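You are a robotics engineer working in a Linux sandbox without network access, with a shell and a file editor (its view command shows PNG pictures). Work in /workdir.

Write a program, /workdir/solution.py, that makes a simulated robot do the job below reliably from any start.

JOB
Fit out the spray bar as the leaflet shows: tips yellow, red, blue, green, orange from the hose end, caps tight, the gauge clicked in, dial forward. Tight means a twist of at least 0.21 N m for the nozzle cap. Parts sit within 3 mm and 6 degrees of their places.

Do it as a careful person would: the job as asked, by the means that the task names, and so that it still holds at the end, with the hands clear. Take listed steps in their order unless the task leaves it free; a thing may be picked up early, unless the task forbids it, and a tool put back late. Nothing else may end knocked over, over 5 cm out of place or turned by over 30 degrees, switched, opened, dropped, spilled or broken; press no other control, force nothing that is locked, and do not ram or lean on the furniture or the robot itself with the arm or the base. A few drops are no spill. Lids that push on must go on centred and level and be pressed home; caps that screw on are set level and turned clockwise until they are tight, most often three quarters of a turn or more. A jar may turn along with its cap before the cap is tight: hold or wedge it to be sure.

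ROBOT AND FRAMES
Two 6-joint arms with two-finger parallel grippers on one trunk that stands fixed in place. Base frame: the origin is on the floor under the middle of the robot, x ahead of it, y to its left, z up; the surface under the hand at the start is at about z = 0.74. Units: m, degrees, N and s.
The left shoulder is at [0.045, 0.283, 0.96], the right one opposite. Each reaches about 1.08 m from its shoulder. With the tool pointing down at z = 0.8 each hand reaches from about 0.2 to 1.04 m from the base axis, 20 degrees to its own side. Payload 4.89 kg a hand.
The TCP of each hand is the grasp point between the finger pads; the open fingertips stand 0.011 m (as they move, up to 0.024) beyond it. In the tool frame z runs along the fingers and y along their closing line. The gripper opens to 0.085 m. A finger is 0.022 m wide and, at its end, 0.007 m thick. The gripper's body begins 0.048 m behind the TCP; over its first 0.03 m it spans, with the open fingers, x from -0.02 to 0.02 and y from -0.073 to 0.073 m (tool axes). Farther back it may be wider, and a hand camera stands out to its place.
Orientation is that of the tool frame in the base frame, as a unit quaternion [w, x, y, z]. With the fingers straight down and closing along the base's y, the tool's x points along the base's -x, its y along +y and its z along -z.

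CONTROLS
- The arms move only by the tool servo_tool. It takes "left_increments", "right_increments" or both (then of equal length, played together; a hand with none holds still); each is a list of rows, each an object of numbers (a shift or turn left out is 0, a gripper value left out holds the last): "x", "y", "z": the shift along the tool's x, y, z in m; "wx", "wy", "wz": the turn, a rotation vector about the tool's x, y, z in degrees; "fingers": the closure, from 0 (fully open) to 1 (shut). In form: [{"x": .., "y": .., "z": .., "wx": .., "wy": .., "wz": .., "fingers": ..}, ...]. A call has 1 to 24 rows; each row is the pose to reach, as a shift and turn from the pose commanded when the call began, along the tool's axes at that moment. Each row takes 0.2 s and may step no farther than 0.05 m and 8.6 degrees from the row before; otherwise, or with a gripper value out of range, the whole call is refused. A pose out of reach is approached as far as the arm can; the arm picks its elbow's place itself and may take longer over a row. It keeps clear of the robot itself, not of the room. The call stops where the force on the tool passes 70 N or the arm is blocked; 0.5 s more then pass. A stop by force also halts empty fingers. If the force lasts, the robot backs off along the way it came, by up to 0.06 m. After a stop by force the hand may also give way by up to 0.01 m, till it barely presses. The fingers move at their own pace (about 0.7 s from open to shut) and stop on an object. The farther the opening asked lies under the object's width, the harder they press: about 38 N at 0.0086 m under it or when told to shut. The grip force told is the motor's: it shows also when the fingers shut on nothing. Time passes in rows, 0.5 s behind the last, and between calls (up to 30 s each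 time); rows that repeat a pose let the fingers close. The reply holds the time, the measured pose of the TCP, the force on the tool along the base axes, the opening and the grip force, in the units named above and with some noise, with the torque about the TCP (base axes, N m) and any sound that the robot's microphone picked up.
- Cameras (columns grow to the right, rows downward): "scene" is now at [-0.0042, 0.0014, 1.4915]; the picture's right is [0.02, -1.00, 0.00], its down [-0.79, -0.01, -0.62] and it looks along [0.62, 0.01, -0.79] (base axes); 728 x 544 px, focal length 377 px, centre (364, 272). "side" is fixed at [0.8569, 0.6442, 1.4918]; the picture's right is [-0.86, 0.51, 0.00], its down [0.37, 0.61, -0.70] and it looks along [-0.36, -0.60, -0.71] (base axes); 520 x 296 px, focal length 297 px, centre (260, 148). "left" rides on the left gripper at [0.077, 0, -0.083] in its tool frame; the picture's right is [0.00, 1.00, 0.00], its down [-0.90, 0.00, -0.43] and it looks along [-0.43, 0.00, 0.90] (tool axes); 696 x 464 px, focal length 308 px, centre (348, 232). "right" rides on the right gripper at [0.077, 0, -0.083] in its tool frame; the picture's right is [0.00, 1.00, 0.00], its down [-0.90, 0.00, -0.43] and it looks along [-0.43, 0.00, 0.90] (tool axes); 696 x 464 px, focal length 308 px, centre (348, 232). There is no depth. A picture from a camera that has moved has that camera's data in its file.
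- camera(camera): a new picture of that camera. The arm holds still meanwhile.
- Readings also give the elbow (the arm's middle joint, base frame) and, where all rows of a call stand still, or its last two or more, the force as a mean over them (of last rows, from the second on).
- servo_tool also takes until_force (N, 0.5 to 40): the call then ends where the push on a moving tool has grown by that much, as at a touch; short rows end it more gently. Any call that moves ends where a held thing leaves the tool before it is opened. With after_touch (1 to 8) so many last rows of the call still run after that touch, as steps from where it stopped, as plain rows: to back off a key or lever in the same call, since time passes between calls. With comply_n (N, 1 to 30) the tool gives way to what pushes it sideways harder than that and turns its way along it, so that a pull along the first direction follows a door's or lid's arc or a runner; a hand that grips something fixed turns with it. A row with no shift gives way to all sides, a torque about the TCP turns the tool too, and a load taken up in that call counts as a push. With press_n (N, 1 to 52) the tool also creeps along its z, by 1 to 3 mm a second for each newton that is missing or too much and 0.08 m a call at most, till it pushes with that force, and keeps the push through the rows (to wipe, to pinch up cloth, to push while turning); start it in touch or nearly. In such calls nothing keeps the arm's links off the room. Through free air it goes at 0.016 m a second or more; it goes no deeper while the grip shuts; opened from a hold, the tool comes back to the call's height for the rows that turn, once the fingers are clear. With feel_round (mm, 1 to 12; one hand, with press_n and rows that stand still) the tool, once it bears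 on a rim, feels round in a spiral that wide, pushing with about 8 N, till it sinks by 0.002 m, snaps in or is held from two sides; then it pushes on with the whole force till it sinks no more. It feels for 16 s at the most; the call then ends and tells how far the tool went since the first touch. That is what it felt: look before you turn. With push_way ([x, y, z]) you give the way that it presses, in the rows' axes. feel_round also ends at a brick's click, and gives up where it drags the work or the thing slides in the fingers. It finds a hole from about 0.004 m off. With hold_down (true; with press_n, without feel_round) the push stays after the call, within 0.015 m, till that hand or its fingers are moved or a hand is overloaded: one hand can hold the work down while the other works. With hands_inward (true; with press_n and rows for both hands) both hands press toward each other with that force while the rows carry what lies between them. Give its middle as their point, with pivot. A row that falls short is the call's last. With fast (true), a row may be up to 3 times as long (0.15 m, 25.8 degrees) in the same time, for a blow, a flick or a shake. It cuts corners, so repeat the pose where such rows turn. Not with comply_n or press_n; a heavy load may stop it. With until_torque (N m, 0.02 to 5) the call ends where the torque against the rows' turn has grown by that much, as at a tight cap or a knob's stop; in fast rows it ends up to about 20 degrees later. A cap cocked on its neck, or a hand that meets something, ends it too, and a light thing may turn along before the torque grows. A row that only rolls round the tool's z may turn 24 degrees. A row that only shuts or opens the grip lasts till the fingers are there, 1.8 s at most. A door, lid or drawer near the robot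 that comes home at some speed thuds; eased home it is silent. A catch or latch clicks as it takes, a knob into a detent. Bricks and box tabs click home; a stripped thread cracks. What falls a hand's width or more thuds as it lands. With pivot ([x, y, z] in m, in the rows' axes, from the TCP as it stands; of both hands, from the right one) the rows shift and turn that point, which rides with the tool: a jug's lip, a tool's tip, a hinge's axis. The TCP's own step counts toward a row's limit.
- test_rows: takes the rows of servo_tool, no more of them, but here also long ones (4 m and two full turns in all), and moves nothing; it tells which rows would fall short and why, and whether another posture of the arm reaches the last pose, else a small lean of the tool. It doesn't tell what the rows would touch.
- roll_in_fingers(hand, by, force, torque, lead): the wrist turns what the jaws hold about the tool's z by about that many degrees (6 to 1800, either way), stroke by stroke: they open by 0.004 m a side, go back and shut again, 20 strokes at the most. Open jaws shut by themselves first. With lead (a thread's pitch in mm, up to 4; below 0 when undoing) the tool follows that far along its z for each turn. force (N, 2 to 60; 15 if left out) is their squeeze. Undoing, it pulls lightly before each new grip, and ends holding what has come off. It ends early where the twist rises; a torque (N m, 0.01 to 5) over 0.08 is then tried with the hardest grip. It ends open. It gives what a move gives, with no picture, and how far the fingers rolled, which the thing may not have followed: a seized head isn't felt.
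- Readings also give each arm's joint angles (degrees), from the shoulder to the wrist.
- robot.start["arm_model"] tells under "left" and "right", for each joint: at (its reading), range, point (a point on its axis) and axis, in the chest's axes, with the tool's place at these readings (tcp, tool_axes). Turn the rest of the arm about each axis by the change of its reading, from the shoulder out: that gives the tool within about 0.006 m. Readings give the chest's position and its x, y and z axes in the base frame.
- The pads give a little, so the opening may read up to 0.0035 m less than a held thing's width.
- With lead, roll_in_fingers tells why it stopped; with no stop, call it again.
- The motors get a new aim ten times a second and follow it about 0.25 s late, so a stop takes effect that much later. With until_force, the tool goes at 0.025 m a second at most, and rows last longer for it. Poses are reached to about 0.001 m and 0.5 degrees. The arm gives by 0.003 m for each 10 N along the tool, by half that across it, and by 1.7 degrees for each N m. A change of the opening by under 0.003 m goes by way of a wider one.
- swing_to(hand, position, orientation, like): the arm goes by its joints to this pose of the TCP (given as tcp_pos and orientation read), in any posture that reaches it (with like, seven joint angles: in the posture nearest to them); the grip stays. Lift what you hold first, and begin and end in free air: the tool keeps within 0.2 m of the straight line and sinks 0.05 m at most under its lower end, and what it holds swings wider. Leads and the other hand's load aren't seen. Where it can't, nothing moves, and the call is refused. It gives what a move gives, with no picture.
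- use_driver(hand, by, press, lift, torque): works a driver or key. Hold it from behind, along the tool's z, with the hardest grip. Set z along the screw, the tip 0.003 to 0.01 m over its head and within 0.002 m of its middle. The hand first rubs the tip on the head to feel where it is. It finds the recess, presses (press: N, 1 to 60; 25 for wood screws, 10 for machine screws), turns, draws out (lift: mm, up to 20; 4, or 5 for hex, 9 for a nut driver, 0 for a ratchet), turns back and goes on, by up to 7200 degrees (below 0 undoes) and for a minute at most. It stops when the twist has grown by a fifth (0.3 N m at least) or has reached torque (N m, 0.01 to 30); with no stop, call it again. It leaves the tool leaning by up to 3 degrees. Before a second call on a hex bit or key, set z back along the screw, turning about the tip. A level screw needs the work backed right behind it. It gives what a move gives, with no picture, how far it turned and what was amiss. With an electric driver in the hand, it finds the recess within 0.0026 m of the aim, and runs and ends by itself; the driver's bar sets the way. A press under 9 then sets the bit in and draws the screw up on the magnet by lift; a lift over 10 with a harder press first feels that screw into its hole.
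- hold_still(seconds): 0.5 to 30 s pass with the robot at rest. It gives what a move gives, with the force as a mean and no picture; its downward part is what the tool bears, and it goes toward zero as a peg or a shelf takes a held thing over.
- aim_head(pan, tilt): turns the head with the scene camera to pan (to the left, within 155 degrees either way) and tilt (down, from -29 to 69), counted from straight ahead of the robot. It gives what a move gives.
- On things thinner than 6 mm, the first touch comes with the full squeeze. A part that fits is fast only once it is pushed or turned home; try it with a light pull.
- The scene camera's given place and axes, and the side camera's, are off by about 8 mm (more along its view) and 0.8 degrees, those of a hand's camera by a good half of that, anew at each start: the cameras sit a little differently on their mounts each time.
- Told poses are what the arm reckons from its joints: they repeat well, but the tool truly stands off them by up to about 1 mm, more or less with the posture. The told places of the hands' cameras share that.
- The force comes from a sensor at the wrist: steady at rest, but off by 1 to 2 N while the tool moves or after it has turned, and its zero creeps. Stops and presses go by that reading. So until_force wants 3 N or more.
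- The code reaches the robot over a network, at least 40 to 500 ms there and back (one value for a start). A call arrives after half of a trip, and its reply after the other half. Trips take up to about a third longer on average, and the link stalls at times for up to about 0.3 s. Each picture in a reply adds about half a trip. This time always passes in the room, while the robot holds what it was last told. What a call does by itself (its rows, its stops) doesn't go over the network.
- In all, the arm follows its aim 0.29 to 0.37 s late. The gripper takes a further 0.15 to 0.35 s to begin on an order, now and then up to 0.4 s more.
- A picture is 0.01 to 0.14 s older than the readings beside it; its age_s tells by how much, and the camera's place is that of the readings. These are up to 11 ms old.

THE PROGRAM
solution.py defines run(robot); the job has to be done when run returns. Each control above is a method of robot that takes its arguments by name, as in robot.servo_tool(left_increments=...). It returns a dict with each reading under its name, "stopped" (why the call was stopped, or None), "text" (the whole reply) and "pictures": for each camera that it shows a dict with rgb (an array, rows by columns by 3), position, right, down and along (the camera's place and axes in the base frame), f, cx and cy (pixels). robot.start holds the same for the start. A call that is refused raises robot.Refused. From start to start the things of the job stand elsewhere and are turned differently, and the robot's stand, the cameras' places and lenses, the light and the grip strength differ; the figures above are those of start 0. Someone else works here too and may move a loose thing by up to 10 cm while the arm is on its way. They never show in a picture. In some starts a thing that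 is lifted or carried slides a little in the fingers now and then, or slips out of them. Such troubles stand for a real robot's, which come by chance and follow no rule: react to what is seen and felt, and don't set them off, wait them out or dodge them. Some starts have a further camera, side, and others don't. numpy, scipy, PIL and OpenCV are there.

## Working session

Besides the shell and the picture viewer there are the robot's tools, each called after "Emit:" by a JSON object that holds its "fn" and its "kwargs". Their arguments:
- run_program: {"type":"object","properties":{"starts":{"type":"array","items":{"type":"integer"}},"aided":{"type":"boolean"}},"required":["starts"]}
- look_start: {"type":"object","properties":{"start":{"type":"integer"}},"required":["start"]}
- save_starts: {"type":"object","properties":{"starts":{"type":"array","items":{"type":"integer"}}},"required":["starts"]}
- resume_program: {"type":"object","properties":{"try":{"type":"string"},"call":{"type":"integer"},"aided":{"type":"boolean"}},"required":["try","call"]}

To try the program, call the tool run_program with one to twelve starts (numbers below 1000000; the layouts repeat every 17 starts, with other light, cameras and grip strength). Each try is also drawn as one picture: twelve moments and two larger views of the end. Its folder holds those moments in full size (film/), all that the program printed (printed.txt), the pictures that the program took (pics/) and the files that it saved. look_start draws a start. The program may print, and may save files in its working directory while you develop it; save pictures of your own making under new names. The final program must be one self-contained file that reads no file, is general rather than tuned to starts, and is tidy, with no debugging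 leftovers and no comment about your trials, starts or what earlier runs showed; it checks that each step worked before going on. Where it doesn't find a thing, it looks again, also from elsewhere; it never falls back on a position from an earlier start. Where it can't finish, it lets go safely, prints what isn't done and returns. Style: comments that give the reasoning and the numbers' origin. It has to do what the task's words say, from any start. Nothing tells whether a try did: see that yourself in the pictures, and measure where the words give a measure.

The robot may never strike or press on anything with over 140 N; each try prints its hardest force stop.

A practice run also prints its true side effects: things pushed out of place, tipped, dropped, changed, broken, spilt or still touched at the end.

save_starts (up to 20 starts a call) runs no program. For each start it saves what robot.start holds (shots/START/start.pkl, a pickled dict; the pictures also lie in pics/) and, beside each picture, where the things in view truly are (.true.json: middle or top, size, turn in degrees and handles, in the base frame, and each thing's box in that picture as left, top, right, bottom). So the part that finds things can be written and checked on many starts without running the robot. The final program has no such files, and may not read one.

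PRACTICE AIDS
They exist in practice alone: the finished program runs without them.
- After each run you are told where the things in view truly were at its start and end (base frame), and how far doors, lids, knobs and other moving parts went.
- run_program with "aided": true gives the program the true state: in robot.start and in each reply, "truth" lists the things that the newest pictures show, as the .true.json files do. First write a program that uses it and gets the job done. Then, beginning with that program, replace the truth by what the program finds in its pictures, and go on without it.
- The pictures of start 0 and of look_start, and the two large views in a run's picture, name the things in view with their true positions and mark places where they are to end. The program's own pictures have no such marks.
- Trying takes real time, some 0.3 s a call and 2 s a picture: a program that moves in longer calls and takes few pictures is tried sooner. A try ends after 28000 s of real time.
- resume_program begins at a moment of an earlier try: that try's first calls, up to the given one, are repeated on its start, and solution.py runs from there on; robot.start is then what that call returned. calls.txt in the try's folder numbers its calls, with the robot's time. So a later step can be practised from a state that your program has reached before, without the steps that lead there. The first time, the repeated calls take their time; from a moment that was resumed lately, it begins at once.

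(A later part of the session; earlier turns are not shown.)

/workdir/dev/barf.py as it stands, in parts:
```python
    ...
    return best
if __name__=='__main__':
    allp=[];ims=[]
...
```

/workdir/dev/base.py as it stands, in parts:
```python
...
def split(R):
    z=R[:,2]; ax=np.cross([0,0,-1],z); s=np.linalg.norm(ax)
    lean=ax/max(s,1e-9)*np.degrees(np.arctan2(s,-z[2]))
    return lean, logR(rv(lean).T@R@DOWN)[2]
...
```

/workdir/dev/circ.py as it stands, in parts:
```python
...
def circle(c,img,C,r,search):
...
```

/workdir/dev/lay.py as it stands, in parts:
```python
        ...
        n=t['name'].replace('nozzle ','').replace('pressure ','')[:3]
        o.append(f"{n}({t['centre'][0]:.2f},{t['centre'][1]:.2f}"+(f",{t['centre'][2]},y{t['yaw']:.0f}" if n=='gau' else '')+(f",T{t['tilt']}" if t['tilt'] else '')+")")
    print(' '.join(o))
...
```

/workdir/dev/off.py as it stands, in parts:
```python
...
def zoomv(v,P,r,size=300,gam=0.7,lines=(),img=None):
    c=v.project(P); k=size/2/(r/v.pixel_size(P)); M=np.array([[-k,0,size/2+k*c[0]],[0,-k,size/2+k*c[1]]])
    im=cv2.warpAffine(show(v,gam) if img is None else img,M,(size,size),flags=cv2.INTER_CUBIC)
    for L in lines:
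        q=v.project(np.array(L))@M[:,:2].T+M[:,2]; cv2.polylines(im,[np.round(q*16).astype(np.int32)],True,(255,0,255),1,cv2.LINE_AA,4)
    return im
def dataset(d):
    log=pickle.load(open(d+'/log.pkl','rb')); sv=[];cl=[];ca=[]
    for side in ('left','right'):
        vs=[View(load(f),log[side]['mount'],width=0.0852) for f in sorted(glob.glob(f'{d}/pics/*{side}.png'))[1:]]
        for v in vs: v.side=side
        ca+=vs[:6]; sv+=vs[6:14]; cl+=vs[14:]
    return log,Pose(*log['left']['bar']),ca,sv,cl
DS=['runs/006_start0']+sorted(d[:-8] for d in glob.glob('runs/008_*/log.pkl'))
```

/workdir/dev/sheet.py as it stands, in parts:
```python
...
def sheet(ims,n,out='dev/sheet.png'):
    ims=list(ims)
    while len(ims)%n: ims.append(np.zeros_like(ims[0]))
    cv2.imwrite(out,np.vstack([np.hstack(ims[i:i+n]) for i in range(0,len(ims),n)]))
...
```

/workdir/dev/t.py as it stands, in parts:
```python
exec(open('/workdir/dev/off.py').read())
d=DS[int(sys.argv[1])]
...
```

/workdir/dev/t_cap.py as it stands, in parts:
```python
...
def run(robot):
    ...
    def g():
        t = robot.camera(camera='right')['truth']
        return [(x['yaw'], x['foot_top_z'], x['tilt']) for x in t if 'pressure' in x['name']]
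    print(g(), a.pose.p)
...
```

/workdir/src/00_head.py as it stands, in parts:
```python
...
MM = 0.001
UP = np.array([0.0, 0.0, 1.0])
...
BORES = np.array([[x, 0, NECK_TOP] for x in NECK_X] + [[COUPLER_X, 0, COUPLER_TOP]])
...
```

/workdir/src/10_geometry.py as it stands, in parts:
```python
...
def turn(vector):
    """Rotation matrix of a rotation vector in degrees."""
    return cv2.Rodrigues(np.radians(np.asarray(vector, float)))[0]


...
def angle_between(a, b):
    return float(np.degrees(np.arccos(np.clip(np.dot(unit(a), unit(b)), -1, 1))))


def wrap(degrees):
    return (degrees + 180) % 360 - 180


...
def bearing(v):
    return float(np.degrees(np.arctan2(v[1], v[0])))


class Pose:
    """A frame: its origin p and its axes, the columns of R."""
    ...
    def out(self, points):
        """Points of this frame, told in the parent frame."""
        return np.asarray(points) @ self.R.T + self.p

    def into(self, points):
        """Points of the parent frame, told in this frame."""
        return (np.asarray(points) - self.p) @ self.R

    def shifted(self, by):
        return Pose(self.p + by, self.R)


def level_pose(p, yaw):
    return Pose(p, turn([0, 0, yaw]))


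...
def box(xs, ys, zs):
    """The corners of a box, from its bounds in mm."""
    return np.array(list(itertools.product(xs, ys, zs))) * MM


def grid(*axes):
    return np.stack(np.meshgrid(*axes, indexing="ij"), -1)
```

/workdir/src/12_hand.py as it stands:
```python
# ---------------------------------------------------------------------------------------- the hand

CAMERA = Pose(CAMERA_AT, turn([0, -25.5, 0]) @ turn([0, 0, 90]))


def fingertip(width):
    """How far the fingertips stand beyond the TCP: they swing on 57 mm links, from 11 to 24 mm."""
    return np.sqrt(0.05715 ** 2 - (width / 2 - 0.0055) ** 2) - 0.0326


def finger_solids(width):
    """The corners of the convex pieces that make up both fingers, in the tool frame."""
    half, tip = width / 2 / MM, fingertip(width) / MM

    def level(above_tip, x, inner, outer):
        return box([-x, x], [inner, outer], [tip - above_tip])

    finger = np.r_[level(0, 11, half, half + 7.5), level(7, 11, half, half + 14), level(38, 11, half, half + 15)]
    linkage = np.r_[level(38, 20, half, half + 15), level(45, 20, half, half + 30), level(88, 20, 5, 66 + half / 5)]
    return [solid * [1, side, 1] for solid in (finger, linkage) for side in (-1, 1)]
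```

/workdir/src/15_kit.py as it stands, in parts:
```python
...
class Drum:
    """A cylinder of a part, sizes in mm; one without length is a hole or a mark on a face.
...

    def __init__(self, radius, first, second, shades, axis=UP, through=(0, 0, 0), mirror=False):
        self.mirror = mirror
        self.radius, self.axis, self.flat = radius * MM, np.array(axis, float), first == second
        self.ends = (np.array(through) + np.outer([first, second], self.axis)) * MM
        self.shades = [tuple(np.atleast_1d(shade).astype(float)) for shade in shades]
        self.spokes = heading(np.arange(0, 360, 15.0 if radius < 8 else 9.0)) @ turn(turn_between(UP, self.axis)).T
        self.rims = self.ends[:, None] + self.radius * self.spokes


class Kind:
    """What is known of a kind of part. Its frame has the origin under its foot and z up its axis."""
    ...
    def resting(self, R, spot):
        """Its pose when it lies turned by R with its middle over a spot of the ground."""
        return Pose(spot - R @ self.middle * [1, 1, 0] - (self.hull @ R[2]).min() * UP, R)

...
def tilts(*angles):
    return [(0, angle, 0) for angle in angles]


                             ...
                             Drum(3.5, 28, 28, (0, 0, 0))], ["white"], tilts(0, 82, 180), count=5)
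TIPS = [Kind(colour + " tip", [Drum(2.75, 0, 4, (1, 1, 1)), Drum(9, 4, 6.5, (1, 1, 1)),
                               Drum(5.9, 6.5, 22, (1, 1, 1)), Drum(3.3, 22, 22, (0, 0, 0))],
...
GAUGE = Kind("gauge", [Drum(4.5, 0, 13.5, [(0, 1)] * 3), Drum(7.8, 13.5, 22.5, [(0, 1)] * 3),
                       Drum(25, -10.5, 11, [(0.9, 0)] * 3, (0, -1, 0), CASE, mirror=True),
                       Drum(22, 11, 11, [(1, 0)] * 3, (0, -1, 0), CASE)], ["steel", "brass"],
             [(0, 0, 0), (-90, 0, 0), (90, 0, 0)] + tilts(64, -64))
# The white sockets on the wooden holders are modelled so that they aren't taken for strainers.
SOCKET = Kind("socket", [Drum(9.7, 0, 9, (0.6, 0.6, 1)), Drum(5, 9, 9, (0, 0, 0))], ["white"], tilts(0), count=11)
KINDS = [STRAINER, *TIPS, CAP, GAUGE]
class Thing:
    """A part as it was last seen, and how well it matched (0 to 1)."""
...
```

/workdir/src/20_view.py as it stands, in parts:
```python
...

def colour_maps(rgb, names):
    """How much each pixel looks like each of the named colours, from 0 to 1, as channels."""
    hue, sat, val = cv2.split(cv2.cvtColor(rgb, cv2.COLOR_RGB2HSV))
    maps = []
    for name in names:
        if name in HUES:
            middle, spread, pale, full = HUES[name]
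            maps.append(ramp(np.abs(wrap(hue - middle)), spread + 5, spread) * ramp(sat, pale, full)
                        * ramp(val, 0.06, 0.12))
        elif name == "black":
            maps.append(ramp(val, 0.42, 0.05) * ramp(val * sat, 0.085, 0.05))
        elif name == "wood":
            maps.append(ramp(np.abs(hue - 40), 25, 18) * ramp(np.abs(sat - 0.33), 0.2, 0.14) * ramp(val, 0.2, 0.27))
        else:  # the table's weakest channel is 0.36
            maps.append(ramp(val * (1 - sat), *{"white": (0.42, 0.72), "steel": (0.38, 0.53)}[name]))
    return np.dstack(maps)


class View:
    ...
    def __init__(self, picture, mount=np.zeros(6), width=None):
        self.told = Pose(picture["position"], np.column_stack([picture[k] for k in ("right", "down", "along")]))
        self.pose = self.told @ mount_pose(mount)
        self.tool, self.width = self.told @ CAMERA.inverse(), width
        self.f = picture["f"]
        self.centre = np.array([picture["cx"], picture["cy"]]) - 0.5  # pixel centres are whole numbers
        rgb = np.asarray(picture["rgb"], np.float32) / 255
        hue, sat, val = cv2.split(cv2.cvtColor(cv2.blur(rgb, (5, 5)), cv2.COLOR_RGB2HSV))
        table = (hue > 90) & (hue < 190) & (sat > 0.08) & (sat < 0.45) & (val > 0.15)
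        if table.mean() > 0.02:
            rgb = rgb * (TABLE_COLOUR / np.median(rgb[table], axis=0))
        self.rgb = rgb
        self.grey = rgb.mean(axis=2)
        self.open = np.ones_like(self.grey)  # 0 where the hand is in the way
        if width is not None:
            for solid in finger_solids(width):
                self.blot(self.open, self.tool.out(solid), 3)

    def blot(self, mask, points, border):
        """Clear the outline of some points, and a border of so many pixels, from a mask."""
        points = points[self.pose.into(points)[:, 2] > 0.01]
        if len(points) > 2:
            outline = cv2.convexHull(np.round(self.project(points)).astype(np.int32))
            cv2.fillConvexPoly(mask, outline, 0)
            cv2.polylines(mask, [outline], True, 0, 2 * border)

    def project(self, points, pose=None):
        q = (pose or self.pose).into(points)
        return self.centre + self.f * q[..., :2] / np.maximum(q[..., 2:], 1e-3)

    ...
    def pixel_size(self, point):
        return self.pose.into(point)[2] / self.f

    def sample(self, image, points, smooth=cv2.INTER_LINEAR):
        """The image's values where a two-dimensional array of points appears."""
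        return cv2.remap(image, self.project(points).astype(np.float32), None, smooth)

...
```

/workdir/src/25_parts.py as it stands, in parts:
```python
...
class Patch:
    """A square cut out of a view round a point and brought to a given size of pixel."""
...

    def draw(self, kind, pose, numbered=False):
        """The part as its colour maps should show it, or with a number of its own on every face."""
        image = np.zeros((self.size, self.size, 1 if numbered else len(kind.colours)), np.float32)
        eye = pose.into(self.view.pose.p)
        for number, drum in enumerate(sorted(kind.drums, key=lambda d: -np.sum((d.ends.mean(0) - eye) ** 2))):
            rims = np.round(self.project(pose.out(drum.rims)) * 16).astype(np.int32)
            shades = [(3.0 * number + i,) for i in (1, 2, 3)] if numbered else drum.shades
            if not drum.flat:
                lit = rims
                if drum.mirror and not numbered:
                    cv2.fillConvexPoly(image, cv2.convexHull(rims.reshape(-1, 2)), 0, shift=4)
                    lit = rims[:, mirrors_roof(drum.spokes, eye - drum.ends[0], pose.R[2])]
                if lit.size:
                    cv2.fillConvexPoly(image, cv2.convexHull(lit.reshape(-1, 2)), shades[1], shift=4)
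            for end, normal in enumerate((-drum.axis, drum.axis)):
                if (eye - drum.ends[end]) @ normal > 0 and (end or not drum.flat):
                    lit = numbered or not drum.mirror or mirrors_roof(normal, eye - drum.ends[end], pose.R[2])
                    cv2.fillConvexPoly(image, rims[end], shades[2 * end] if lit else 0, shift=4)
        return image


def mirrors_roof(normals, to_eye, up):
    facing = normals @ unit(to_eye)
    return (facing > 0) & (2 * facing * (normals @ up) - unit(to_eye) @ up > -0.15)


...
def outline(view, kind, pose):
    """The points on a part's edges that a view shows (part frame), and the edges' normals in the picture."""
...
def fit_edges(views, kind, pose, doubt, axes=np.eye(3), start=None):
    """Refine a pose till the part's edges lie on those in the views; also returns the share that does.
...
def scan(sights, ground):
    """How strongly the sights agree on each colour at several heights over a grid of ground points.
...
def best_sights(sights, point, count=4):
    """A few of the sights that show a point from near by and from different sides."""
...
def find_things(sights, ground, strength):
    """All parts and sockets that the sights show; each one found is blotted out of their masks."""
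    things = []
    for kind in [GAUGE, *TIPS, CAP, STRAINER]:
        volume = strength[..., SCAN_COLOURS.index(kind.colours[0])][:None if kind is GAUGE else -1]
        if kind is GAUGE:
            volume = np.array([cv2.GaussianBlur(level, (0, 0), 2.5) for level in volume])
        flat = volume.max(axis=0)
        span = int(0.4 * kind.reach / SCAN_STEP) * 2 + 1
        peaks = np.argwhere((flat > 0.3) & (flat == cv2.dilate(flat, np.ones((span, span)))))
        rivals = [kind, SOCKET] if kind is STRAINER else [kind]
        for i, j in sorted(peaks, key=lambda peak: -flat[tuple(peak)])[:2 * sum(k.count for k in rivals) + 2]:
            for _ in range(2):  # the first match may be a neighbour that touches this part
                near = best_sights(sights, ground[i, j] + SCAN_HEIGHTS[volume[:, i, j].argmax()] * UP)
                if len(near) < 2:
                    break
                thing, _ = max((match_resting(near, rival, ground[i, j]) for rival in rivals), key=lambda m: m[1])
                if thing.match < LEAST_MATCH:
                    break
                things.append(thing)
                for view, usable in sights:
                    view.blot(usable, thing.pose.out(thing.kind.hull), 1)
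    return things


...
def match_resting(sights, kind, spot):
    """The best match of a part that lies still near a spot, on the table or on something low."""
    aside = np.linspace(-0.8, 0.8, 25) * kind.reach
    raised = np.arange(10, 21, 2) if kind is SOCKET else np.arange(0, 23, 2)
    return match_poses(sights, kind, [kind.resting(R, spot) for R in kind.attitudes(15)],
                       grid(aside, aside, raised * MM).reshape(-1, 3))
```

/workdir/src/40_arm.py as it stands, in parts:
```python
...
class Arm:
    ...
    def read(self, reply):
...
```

View /workdir/dev/sheet.png

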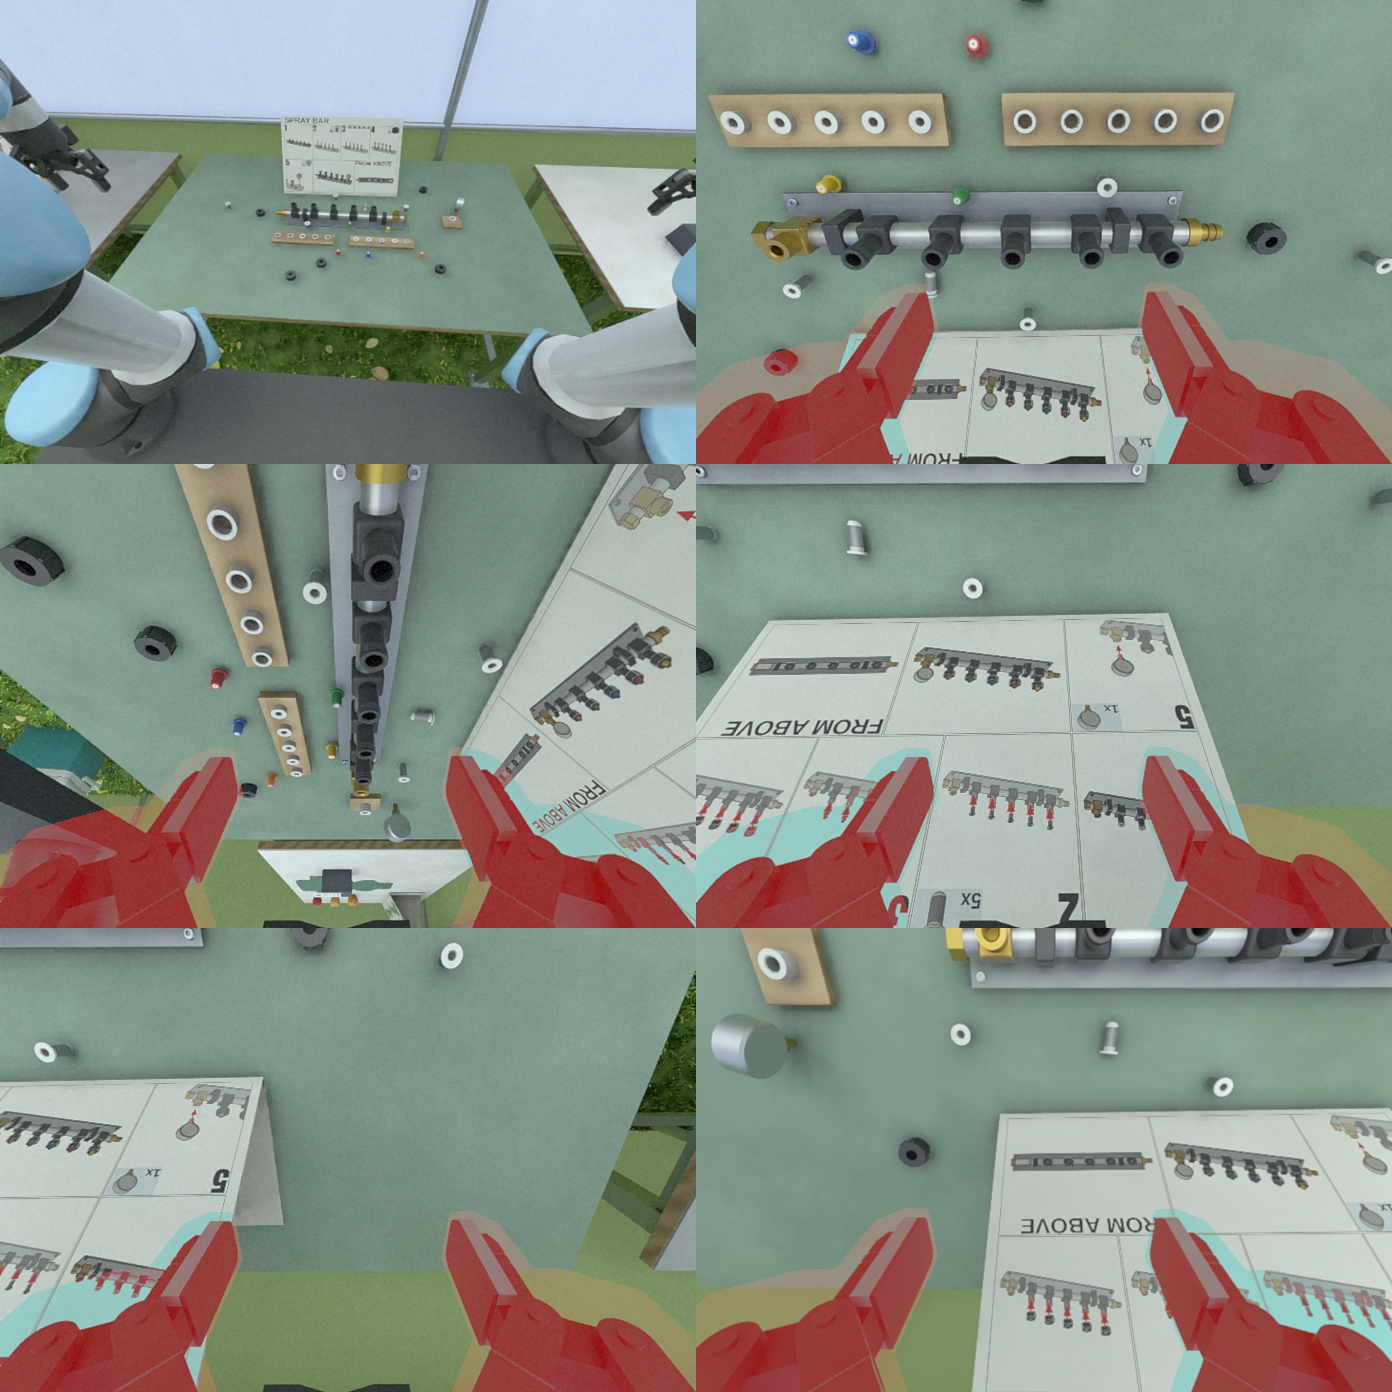

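```bash
cd /workdir && python3 - <<'P'
s=open('src/20_view.py').read()
s=s.replace('''            for solid in finger_solids(width):
                self.blot(self.open, self.tool.out(solid), 3)
''','''            for solid in finger_solids(width) + [PALM]:
                self.blot(self.open, self.tool.out(solid), 2)
''')
open('src/20_view.py','w').write(s)
s=open('src/12_hand.py').read()
s=s.replace('''

def fingertip''','''PALM = box([-21, 21], [-40, 40], [-48, -95])


def fingertip''',1)
open('src/12_hand.py','w').write(s)
s=open('src/15_kit.py').read()
s=s.replace("first, second, shades, axis=UP","first, second, shades=(), axis=UP")
s+='''

ALONG_BAR = dict(axis=(1, 0, 0), through=(0, 0, 30))
PLATE = box([-165, 235], [-32, 32], [0, 5])
BAR_SOLIDS = ([box([x - 13, x + 13], [-14, 14], [15, 45]) for x in BORES[:, 0] / MM]  # tees
              + [box([x - 7, x + 7], [-15, 15], [5, 44]) for x in (-97, 168)]  # brackets
              + [drum.rims.reshape(-1, 3) for drum in (
                  Drum(10, -165, 235, **ALONG_BAR), Drum(13, 235, 245, **ALONG_BAR),  # pipe, plug
                  Drum(13, -175, -165, **ALONG_BAR), Drum(8, -200, -175, **ALONG_BAR),  # hose end
                  *[Drum(11.4, 45, z, through=(x, 0, 0)) for x, _, z in BORES / MM],  # necks, coupler
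                  *[Drum(4, 5, 7.5, through=(x, y, 0)) for x in (-156, 226) for y in (-24, 24)])])  # screws
# An A3 card that leans back by 30 degrees; its frame has the origin under the middle of its lower edge.
LEAFLET_SLOPE = np.array([0, 0.5, 0.866])
LEAFLET = np.r_[box([-212, 212], [-2, 155], [0, 6]), box([-212, 212], [147, 155], [264])]
'''
open('src/15_kit.py','w').write(s)
P
cat > src/30_world.py <<'E'
# ------------------------------------------------------------------------------ what is on the table

def find_leaflet(views, guess, search):
    """The leaflet's frame, from where paper borders on the table along its lower edge and its sides."""
    edge = [[x, 0, 0] for x in np.linspace(-0.19, 0.19, 10)]
    inward = [LEAFLET_SLOPE] * 10
    for side, up in itertools.product((-1, 1), np.linspace(0.03, 0.2, 5)):
        edge.append([0.21 * side, 0, 0] + up * LEAFLET_SLOPE)
        inward.append([-side, 0, 0])
    edge, inward = np.array(edge) + 5 * MM * UP, np.array(inward)
    papers = [cv2.blur(colour_maps(view.rgb, ["steel"]), (3, 3)) for view in views]

    def scores(poses, band):
        inner, outer = (np.concatenate([(pose.out(edge + side * band * inward) + shifts[:, None])
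                                        for pose, shifts in poses]) for side in (1, -1))
        return sum((view.sample(paper, inner) - view.sample(paper, outer))
                   * view.sample(view.open, inner) * view.sample(view.open, outer)
                   for view, paper in zip(views, papers)).sum(axis=1)

    found = guess
    for reach, step, yaws in ((search, 16 * MM, range(-20, 21, 4)), (15 * MM, 5 * MM, range(-3, 4)),
                              (6 * MM, 2 * MM, (-1, -0.5, 0, 0.5, 1))):
        shifts = grid(np.arange(-reach, reach + MM, step), np.arange(-reach, reach + MM, step), [0]).reshape(-1, 3)
        poses = [(found @ level_pose([0, 0, 0], yaw), shifts) for yaw in yaws]
        moved = np.linalg.norm(found.p + shifts - guess.p, axis=1)
        best = (scores(poses, step) - np.tile(5 * moved, len(poses))).argmax()
        found = poses[best // len(shifts)][0].shifted(shifts[best % len(shifts)])
    old, new = scores([(guess, np.zeros((1, 3))), (found, np.zeros((1, 3)))], 6 * MM)
    return found if new > 1.3 * old + 8 else guess


class Table:
    """The bar, the leaflet, the wooden holders and the loose parts, as they were last seen."""

    def __init__(self, bar):
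        self.bar, self.leaflet, self.things, self.fitted = bar, bar @ Pose([0, 0.2, 0]), [], {}
        self.ground = bar.out(grid(np.arange(-0.59, 0.69, SCAN_STEP), np.arange(-0.39, 0.39, SCAN_STEP), [0])[:, :, 0])
        self.wood = np.zeros(self.ground.shape[:2], np.uint8)

    def fixed_solids(self):
        return ([self.bar.out(solid) for solid in BAR_SOLIDS]
                + [thing.pose.out(thing.kind.hull) for thing in self.fitted.values()])

    def sights(self, views):
        sights = [(view, view.open.copy()) for view in views]
        for view, usable in sights:
            for solid in self.fixed_solids() + [self.leaflet.out(LEAFLET)]:
                view.blot(usable, solid, 2)
        return sights

    def update(self, views, centre=None, radius=np.inf):
        """Replace what is known round a centre, or everywhere, by what the views show of it."""
        def inside(points):
            return np.linalg.norm((points - (self.bar.p if centre is None else centre))[..., :2], axis=-1) < radius

        self.leaflet = find_leaflet(views, self.leaflet, 0.3 if centre is None else 0.11)
        rows, columns = np.nonzero(inside(self.ground))
        if not len(rows):
            return
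        window = np.s_[max(rows.min() - 8, 0):rows.max() + 9, max(columns.min() - 8, 0):columns.max() + 9]
        ground, sights = self.ground[window], self.sights(views)
        strength, witnesses = scan(sights, ground)
        seen = inside(ground) & (witnesses[1] > 1.8)
        self.wood[window][seen] = cv2.morphologyEx((strength[1, ..., 0] > 0.6).astype(np.uint8), cv2.MORPH_OPEN,
                                                   np.ones((3, 3)))[seen]
        found = [thing for thing in find_things(sights, ground, strength) if inside(thing.middle)]
        self.things = [thing for thing in self.things if not inside(thing.middle)] + found
E
cat > dev/det.py <<'E'
exec(open('/workdir/dev/off.py').read())
import time
def kind_of(t): return [k for k in KINDS if all(w in t['name'] for w in k.name.split())][0]
def drawn(v,th,r=None,size=150):
    r=r or th.kind.reach*1.7; im=zoomv(v,th.middle,r,size); P=th.middle
    c=v.project(P); k=size/2/(r/v.pixel_size(P))
    pts,_=outline(v,th.kind,th.pose)
    for q in (c-v.project(th.pose.out(pts)))*k+size/2: cv2.circle(im,tuple(np.round(q*16).astype(int)),8,(255,0,255),-1,cv2.LINE_AA,4)
    return im
def report(T,truth):
    used=set(); rows=[]
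    for t in truth:
        if 'holder' in t['name'] or 'leaflet' in t['name']: continue
        k=kind_of(t); c=np.array(t['centre']); c_=[x for x in T.things if x.kind is k and np.linalg.norm(x.middle-c)<0.015]
        if not c_: rows.append(f"\n MISSING {k.name}{c}T{t['tilt']}\n"); continue
        x=min(c_,key=lambda x:np.linalg.norm(x.middle-c)); used.add(id(x)); tilt=angle_between(x.pose.R[:,2],UP); e=np.linalg.norm(x.middle-c)*1000
        s=f"{k.name[:3]} {x.match:.2f}/{e:.0f}"
        if t['tilt']: s+=f"T{t['tilt']}"
        if abs(tilt-t['tilt'])>10: s+=f" WRONGTILT{tilt:.0f}"
        if k is GAUGE and not t['tilt']: s+=f" dy{wrap(bearing(x.pose.R[:,0])-t['yaw']):.0f}"
        rows.append(s)
    print(' '.join(sorted(rows)))
    print('   extra:',[(x.kind.name,round(float(x.match),2),np.round(T.bar.into(x.middle)*1000).astype(int).tolist()) for x in T.things if id(x) not in used and x.kind is not SOCKET],'sockets',sorted(round(float(x.match),2) for x in T.things if x.kind is SOCKET))
if __name__=='__main__':
  for d in [DS[int(i)] for i in sys.argv[1:]] or DS:
    log,bar,ca,sv,cl=dataset(d); t0=time.time()
    T=Table(bar); T.update(ca+sv)
    print(d,round(time.time()-t0,1),'leaflet',np.round(bar.into(T.leaflet.p),3),round(bearing(T.leaflet.R[:,0]),1))
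    report(T,log['truth'])
E
python3 dev/det.py 1 2 7
```

```text
runs/008_start10 11.2 leaflet [0.081 0.182 0.   ] -86.7

 MISSING green tip[ 0.475 -0.175  0.751]T0
 blu 0.65/1 cap 0.74/2 cap 0.78/2 cap 0.79/3 cap 0.84/1 cap 0.84/2 gau 0.66/3 dy11 ora 0.41/1 red 0.55/1 str 0.52/3T82 str 0.79/1 str 0.82/2 str 0.86/1 str 0.88/2 yel 0.53/1
   extra: [('cap', 0.55, [401, 401, 33]), ('strainer', 0.65, [80, -101, 30]), ('strainer', 0.58, [395, 14, 14])] sockets [0.7, 0.71, 0.73, 0.74, 0.75, 0.78, 0.78, 0.78, 0.8]
runs/008_start11 10.2 leaflet [0.07  0.214 0.   ] -89.5
blu 0.78/0 cap 0.82/1 cap 0.83/0 cap 0.85/1 cap 0.85/1 cap 0.86/1 gau 0.60/4 dy1 gre 0.60/1 ora 0.62/1 red 0.64/2 str 0.84/1 str 0.86/0 str 0.86/1 str 0.86/1 str 0.87/1 yel 0.66/1T180
   extra: [('strainer', 0.6, [394, 15, 14])] sockets [0.53, 0.66, 0.67, 0.69, 0.71, 0.72, 0.73, 0.76, 0.76, 0.77, 0.78]
runs/008_start3 9.2 leaflet [0.007 0.15  0.   ] -88.9
blu 0.64/1 cap 0.81/2 cap 0.82/1 cap 0.82/1 cap 0.83/1 cap 0.89/2 gau 0.66/12 WRONGTILT64 dy4 gre 0.49/1 ora 0.42/7 WRONGTILT102 red 0.65/1 str 0.53/2T83 str 0.80/1 str 0.85/1 str 0.88/2 str 0.89/1 yel 0.61/2
   extra: [('strainer', 0.64, [80, -99, 14]), ('strainer', 0.6, [396, 17, 14])] sockets [0.67, 0.68, 0.7, 0.71, 0.71, 0.74, 0.77, 0.79, 0.81, 0.82]
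```

```bash
cd /workdir && cat > dev/t.py <<'E'
__name__='x'
exec(open('/workdir/dev/det.py').read())
ims=[]
for di,names in ((1,['green','orange','yellow','gauge']),(7,['green','orange','gauge']),(2,['gauge'])):
    log,bar,ca,sv,cl=dataset(DS[di]); T=Table(bar); T.leaflet=find_leaflet(sv,T.leaflet,0.3); S=T.sights(ca+sv)
    for n in names:
        t=[t for t in log['truth'] if n in t['name']][0]; k=kind_of(t); c=np.array(t['centre'])
        pose=k.resting(turn([0,0,t['yaw']]),np.r_[c[:2],t['foot_top_z'][0]])
        row=[]
        for v,u in best_sights(S,c):
            p=Patch(v,c,k.reach/15,44); rgb=p.cut(v.rgb); m=colour_maps(rgb,k.colours)[...,0]*p.cut(u); d=p.draw(k,pose)[...,0]
            row+=[rgb[...,::-1]**.7,np.dstack([m,m,m]),np.dstack([1-p.cut(u),m,d])]
        row+=[row[0]*0]*(12-len(row))
        ims+=[cv2.resize((np.clip(r,0,1)*255).astype(np.uint8),(110,110),interpolation=cv2.INTER_NEAREST) for r in row]
sheet(ims,12)
E
python3 dev/t.py
```

```text
(no output)
```

View /workdir/dev/sheet.png

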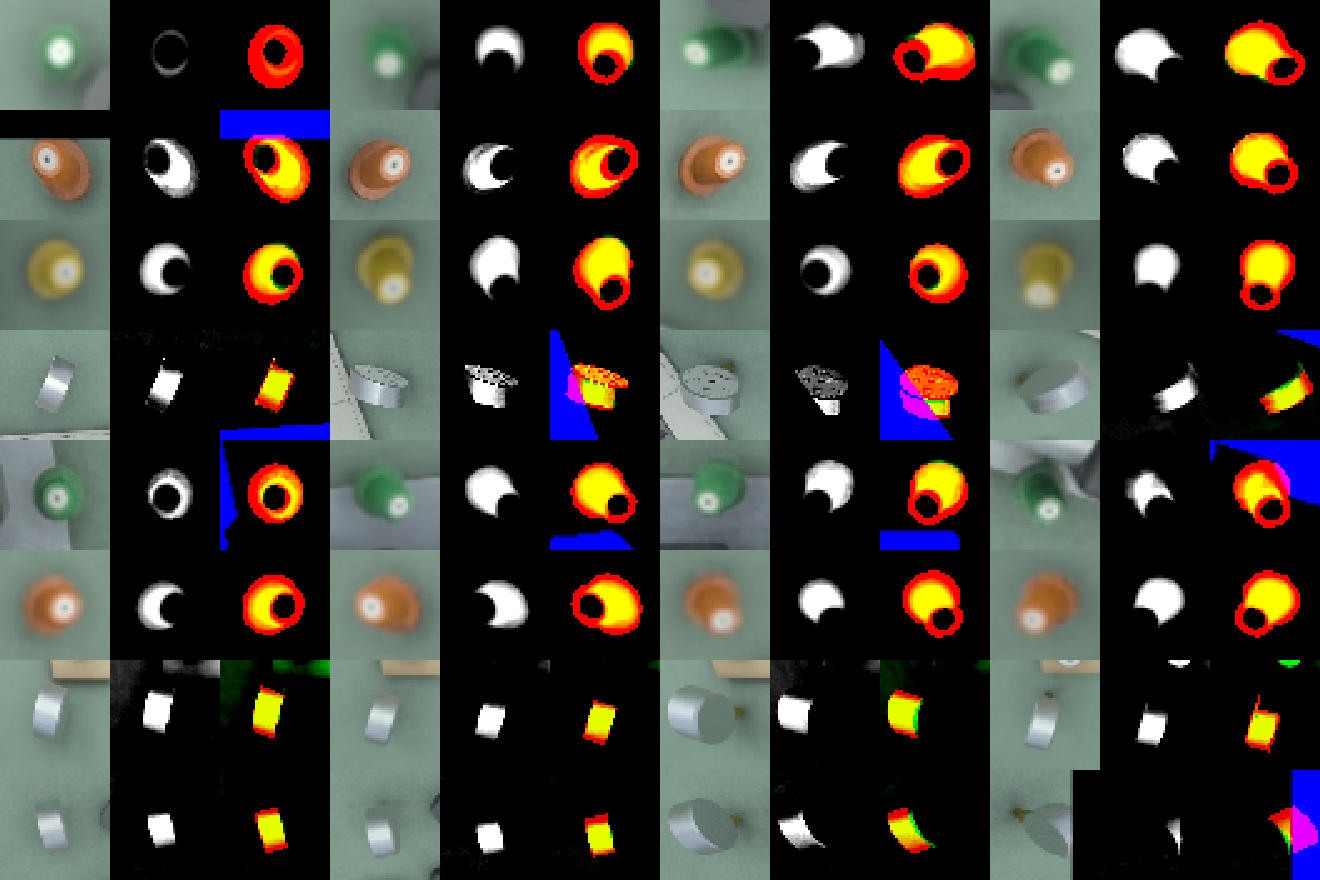

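```bash
cd /workdir && cat > dev/ed.py <<'E'
def ed(f,*pairs):
    f='/workdir/'+f; s=open(f).read()
    for a,b in zip(pairs[::2],pairs[1::2]):
        assert s.count(a)==1,(f,s.count(a),a)
        s=s.replace(a,b)
    open(f,'w').write(s)
def between(f,a,b,new):
    f='/workdir/'+f; s=open(f).read(); i=s.index(a); j=s.index(b,i) if b else len(s)
    open(f,'w').write(s[:i]+new+s[j:])
E
python3 - <<'P'
exec(open('/workdir/dev/ed.py').read())
between('src/20_view.py','HUES = ','def colour_maps','''HUES = {"yellow": (53, 11, 0.35, 0.65), "red": (2, 10, 0.2, 0.5), "blue": (217, 16, 0.35, 0.6),
        "green": (139, 14, 0.31, 0.5), "orange": (25, 8, 0.42, 0.62), "brass": (52, 16, 0.35, 0.5)}


''')
ed('src/25_parts.py','''    def draw(self, kind, pose, numbered=False):
        """The part as its colour maps should show it, or with a number of its own on every face."""
        image = np.zeros((self.size, self.size, 1 if numbered else len(kind.colours)), np.float32)
''','''    def draw(self, kind, pose):
        """The part as its colour maps should show it, drawn three times too large for smooth edges."""
        image = np.zeros((3 * self.size, 3 * self.size, len(kind.colours)), np.float32)
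''','''for number, drum in enumerate(sorted(kind.drums, key=lambda d: -np.sum((d.ends.mean(0) - eye) ** 2))):
            rims = np.round(self.project(pose.out(drum.rims)) * 16).astype(np.int32)
            shades = [(3.0 * number + i,) for i in (1, 2, 3)] if numbered else drum.shades
''','''for drum in sorted(kind.drums, key=lambda d: -np.sum((d.ends.mean(0) - eye) ** 2)):
            rims = np.round((3 * self.project(pose.out(drum.rims)) + 1) * 16).astype(np.int32)
''','if drum.mirror and not numbered:','if drum.mirror:','shades[1], shift','drum.shades[1], shift','lit = numbered or not','lit = not','shades[2 * end] if','drum.shades[2 * end] if',
'''        return image

''','''        return cv2.resize(image, (self.size,) * 2, interpolation=cv2.INTER_AREA).reshape(self.size, self.size, -1)

''','up > -0.15)','up > 0.05)',
'rivals = [kind, SOCKET] if','rivals = [kind, *SOCKETS] if',
'np.arange(10, 21, 2) if kind is SOCKET else np.arange(0, 23, 2)','np.arange(10, 15, 2) if kind in SOCKETS else np.arange(0, 13 if kind is GAUGE else 23, 2)')
between('src/15_kit.py','TIPS = ','CAP = ','''TIPS = [Kind(colour + " tip", [Drum(2.75, 0, 4, GLOSSY), Drum(9, 4, 6.5, GLOSSY), Drum(5.9, 6.5, 22, GLOSSY),
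                               Drum(3.3, 22, 22, [(0, 0.9)] * 3)], [colour, "white"], tilts(0, 31, 102, 180))
        for colour in ("yellow", "red", "blue", "green", "orange")]
''')
ed('src/15_kit.py','TIPS = [','GLOSSY = [(0.75, 0), (1, 0), (0.75, 0)]\nTIPS = [','Drum(22, 11, 11, [(1, 0)] * 3','Drum(22, 11, 11, [(0.7, 0)] * 3',
'''SOCKET = Kind("socket", [Drum(9.7, 0, 9, (0.6, 0.6, 1)), Drum(5, 9, 9, (0, 0, 0))], ["white"], tilts(0), count=11)''',
'''SOCKETS = [Kind("socket", [Drum(radius, 0, top, (0.3, 0.3, 1)), Drum(bore, top, top, (0, 0, 0))], ["white"], tilts(0), n)
           for radius, bore, top, n in ((9.5, 6.2, 9.5, 5), (9.5, 3.75, 8, 5), (11, 5.5, 15, 1))]''')
ed('dev/det.py','x.kind is not SOCKET','x.kind not in SOCKETS','x.kind is SOCKET','x.kind in SOCKETS')
P
python3 dev/det.py 1 2 3 4 5 > dev/o1.txt & python3 dev/det.py 6 7 8 9 10 > dev/o2.txt; wait; cat dev/o1.txt dev/o2.txt
```

```text
runs/008_start10 12.5 leaflet [0.081 0.182 0.   ] -86.7
blu 0.80/0 cap 0.74/2 cap 0.79/2 cap 0.81/3 cap 0.85/1 cap 0.86/2 gau 0.78/1 dy11 gre 0.72/1 ora 0.78/1 red 0.79/1 str 0.57/3T82 str 0.83/1 str 0.85/2 str 0.89/1 str 0.93/2 yel 0.79/1
   extra: [('cap', 0.54, [400, 394, 37]), ('strainer', 0.43, [-53, -106, 9])] sockets [0.84, 0.85, 0.86, 0.89, 0.9, 0.91, 0.91, 0.91, 0.92, 0.93, 0.93]
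runs/008_start11 13.2 leaflet [0.07  0.214 0.   ] -89.5
blu 0.88/1 cap 0.82/0 cap 0.82/1 cap 0.86/1 cap 0.86/1 cap 0.87/1 gau 0.77/2 dy1 gre 0.84/1 ora 0.82/1 red 0.84/1 str 0.90/0 str 0.90/1 str 0.91/1 str 0.91/1 str 0.92/1 yel 0.78/4T180
   extra: [] sockets [0.87, 0.88, 0.88, 0.89, 0.89, 0.89, 0.9, 0.91, 0.91, 0.92, 0.93]
runs/008_start13 11.0 leaflet [-0.   0.2  0. ] -89.9
blu 0.82/1T102 cap 0.77/1 cap 0.83/2 cap 0.85/2 cap 0.86/3 cap 0.88/1 gau 0.87/3 dy3 gre 0.86/1 ora 0.73/2 red 0.82/2 str 0.86/2 str 0.89/1 str 0.90/1 str 0.90/1 str 0.92/1 yel 0.77/3
   extra: [('gauge', 0.64, [205, 218, 20]), ('gauge', 0.69, [222, 235, 42]), ('cap', 0.43, [-92, -398, 37])] sockets [0.82, 0.86, 0.87, 0.88, 0.88, 0.89, 0.9, 0.9, 0.92, 0.93, 0.93]
runs/008_start16 11.2 leaflet [0.003 0.169 0.   ] -82.0
blu 0.81/1 cap 0.82/2 cap 0.83/1 cap 0.84/1 cap 0.85/2 cap 0.88/1 gau 0.85/2 dy-2 gre 0.84/1 ora 0.77/1 red 0.81/2 str 0.89/2 str 0.89/2 str 0.90/2 str 0.92/2 str 0.93/2 yel 0.78/1
   extra: [('cap', 0.56, [401, 400, 37]), ('strainer', 0.41, [-150, -99, 32])] sockets [0.82, 0.83, 0.86, 0.87, 0.87, 0.89, 0.9, 0.91, 0.91, 0.91, 0.92]
runs/008_start19 11.9 leaflet [-0.049  0.177  0.   ] -92.0
blu 0.82/1 cap 0.64/0 cap 0.71/2 cap 0.77/1 cap 0.78/0 cap 0.82/2 gau 0.86/2T90 gre 0.79/1 ora 0.75/1 red 0.81/1 str 0.89/1 str 0.90/1 str 0.90/1 str 0.90/2 str 0.91/1 yel 0.77/1
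   extra: [('gauge', 0.42, [92, -99, 36]), ('cap', 0.64, [402, 400, 35]), ('strainer', 0.81, [80, -100, 32]), ('strainer', 0.41, [73, -24, 14]), ('strainer', 0.52, [-63, -16, 7]), ('strainer', 0.45, [-49, -16, 7]), ('strainer', 0.53, [13, -16, 7]), ('strainer', 0.49, [14, -25, 9])] sockets [0.85, 0.86, 0.87, 0.88, 0.88, 0.88, 0.9, 0.91, 0.91, 0.92]
runs/008_start21 12.0 leaflet [0.077 0.195 0.   ] -95.5

 MISSING strainer[0.776 0.102 0.747]T82
 blu 0.89/1 cap 0.81/2 cap 0.84/2 cap 0.85/1 cap 0.85/2 cap 0.87/2 gau 0.82/0 dy1 gre 0.82/3 ora 0.81/3 red 0.85/2 str 0.63/3T82 str 0.86/2 str 0.90/2 str 0.91/2 yel 0.80/4
   extra: [('yellow tip', 0.41, [-581, 318, 28])] sockets [0.8, 0.84, 0.86, 0.87, 0.88, 0.89, 0.89, 0.9, 0.92, 0.92, 0.93]
runs/008_start3 12.8 leaflet [0.007 0.15  0.   ] -88.9
blu 0.79/1 cap 0.82/1 cap 0.82/2 cap 0.83/1 cap 0.83/1 cap 0.91/2 gau 0.87/1 dy4 gre 0.76/1 ora 0.77/1 red 0.84/1 str 0.62/2T83 str 0.84/1 str 0.90/1 str 0.92/1 str 0.93/2 yel 0.82/1
   extra: [] sockets [0.81, 0.87, 0.87, 0.88, 0.88, 0.89, 0.89, 0.89, 0.9, 0.9, 0.92]
runs/008_start5 12.2 leaflet [0.112 0.151 0.   ] -97.4
blu 0.86/0T31 cap 0.79/1 cap 0.79/2 cap 0.83/2 cap 0.86/1 cap 0.90/1 gau 0.81/1 dy1 gre 0.79/1 ora 0.77/1 red 0.86/2 str 0.85/1 str 0.88/2 str 0.90/1 str 0.91/1 str 0.91/1 yel 0.78/1
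   extra: [('cap', 0.55, [402, 396, 37]), ('strainer', 0.61, [-77, -16, 7]), ('strainer', 0.52, [-58, -15, 9])] sockets [0.85, 0.86, 0.87, 0.87, 0.88, 0.89, 0.9, 0.9, 0.91, 0.91, 0.91]
runs/008_start8 14.7 leaflet [0.093 0.182 0.   ] -87.5
blu 0.75/1T102 cap 0.77/1 cap 0.80/1 cap 0.85/1 cap 0.86/1 cap 0.87/2 gau 0.76/2 dy-4 gre 0.70/0 ora 0.78/1 red 0.81/1 str 0.83/1 str 0.87/1 str 0.89/1 str 0.89/1 str 0.90/2 yel 0.79/1
   extra: [('cap', 0.45, [-98, -40, 15]), ('cap', 0.55, [398, 396, 37]), ('strainer', 0.51, [92, -17, 29])] sockets [0.84, 0.85, 0.85, 0.87, 0.87, 0.88, 0.88, 0.89, 0.89, 0.9, 0.91]
runs/008_start9 12.5 leaflet [0.009 0.19  0.   ] -91.4
blu 0.85/1 cap 0.84/1 cap 0.85/1 cap 0.86/1 cap 0.86/2 cap 0.90/1 gau 0.83/2 dy-6 gre 0.87/1 ora 0.85/1 red 0.85/1 str 0.87/1 str 0.91/1 str 0.91/1 str 0.91/2 str 0.92/1 yel 0.80/1
   extra: [('cap', 0.6, [403, 401, 33])] sockets [0.85, 0.85, 0.88, 0.88, 0.89, 0.9, 0.9, 0.91, 0.92, 0.92, 0.93]
```

```bash
cd /workdir && cat > dev/t.py <<'E'
__name__='x'
exec(open('/workdir/dev/det.py').read())
ims=[]
for d in DS[1:]:
    log,bar,ca,sv,cl=dataset(d)
    Tr=[t for t in log['truth'] if t['tilt'] or 'gauge' in t['name']]
    Tr=[t for t in Tr if t['centre'][1]>0]+[t for t in Tr if t['centre'][1]<=0]
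    T=Table(bar); T.leaflet=find_leaflet(sv,T.leaflet,0.3)
    for i,t in enumerate(Tr):
        if ('gauge' in t['name']) != (sys.argv[1]=='g'): continue
        c=np.array(t['centre']); k=kind_of(t); vs=cl[3*i:3*i+3]
        th,_=match_resting(T.sights(vs),k,np.r_[c[:2],bar.p[2]])
        t0=time.time(); p,share=fit_edges(vs,k,th.pose,[3,3,3,5,5,10]); t0=time.time()-t0
        t2=Thing(k,p)
        print(d[-7:],k.name,t['tilt'],t['yaw'],'match %.2f share %.2f'%(th.match,share),np.round((th.middle-c)*1000,1),np.round((t2.middle-c)*1000,1),'tilt %.1f %.1f'%(angle_between(th.pose.R[:,2],UP),angle_between(p.R[:,2],UP)),'yaw %.1f %.1f'%(bearing(th.pose.R[:,0]),bearing(p.R[:,0])),round(t0,2))
        ims+=[drawn(v,t2,size=220) for v in vs]
sheet(ims,6)
E
python3 dev/t.py o
```

```text
start10 strainer 82 -31.0 match 0.49 share 0.83 [-1.1  0.   0. ] [-0.7 -0.4 -2.1] tilt 82.0 82.4 yaw -120.0 -123.1 0.12
start11 yellow tip 180 -34.0 match 0.85 share 0.85 [0.  0.  2.3] [-0.  -0.3  0.2] tilt 180.0 178.2 yaw 180.0 -178.9 0.08
start13 blue tip 102 103.0 match 0.89 share 0.71 [-0.8  0.  -0.7] [-0.4 -0.2 -0.8] tilt 102.0 99.8 yaw 180.0 177.8 0.08
start21 strainer 82 -98.0 match 0.65 share 0.83 [ 1.1 -1.1  0.4] [ 0.7 -1.5  0.6] tilt 82.0 82.5 yaw 180.0 -179.0 0.09
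start21 strainer 82 72.0 match 0.42 share 0.31 [12.2  6.7 29. ] [12.9  5.8 27.2] tilt 0.0 1.4 yaw 0.0 0.2 0.09
_start3 strainer 83 79.0 match 0.76 share 0.85 [-1.1  0.   1.7] [-1.   0.4 -0.7] tilt 82.0 83.5 yaw 0.0 -3.2 0.09
_start5 blue tip 31 102.0 match 0.84 share 0.80 [0.  0.  0.2] [0.1 0.1 0.5] tilt 31.0 31.7 yaw 0.0 1.9 0.09
_start8 blue tip 102 69.0 match 0.84 share 0.81 [ 0.   0.  -0.6] [-0.1  0.2 -1. ] tilt 102.0 100.4 yaw 150.0 155.1 0.09
```

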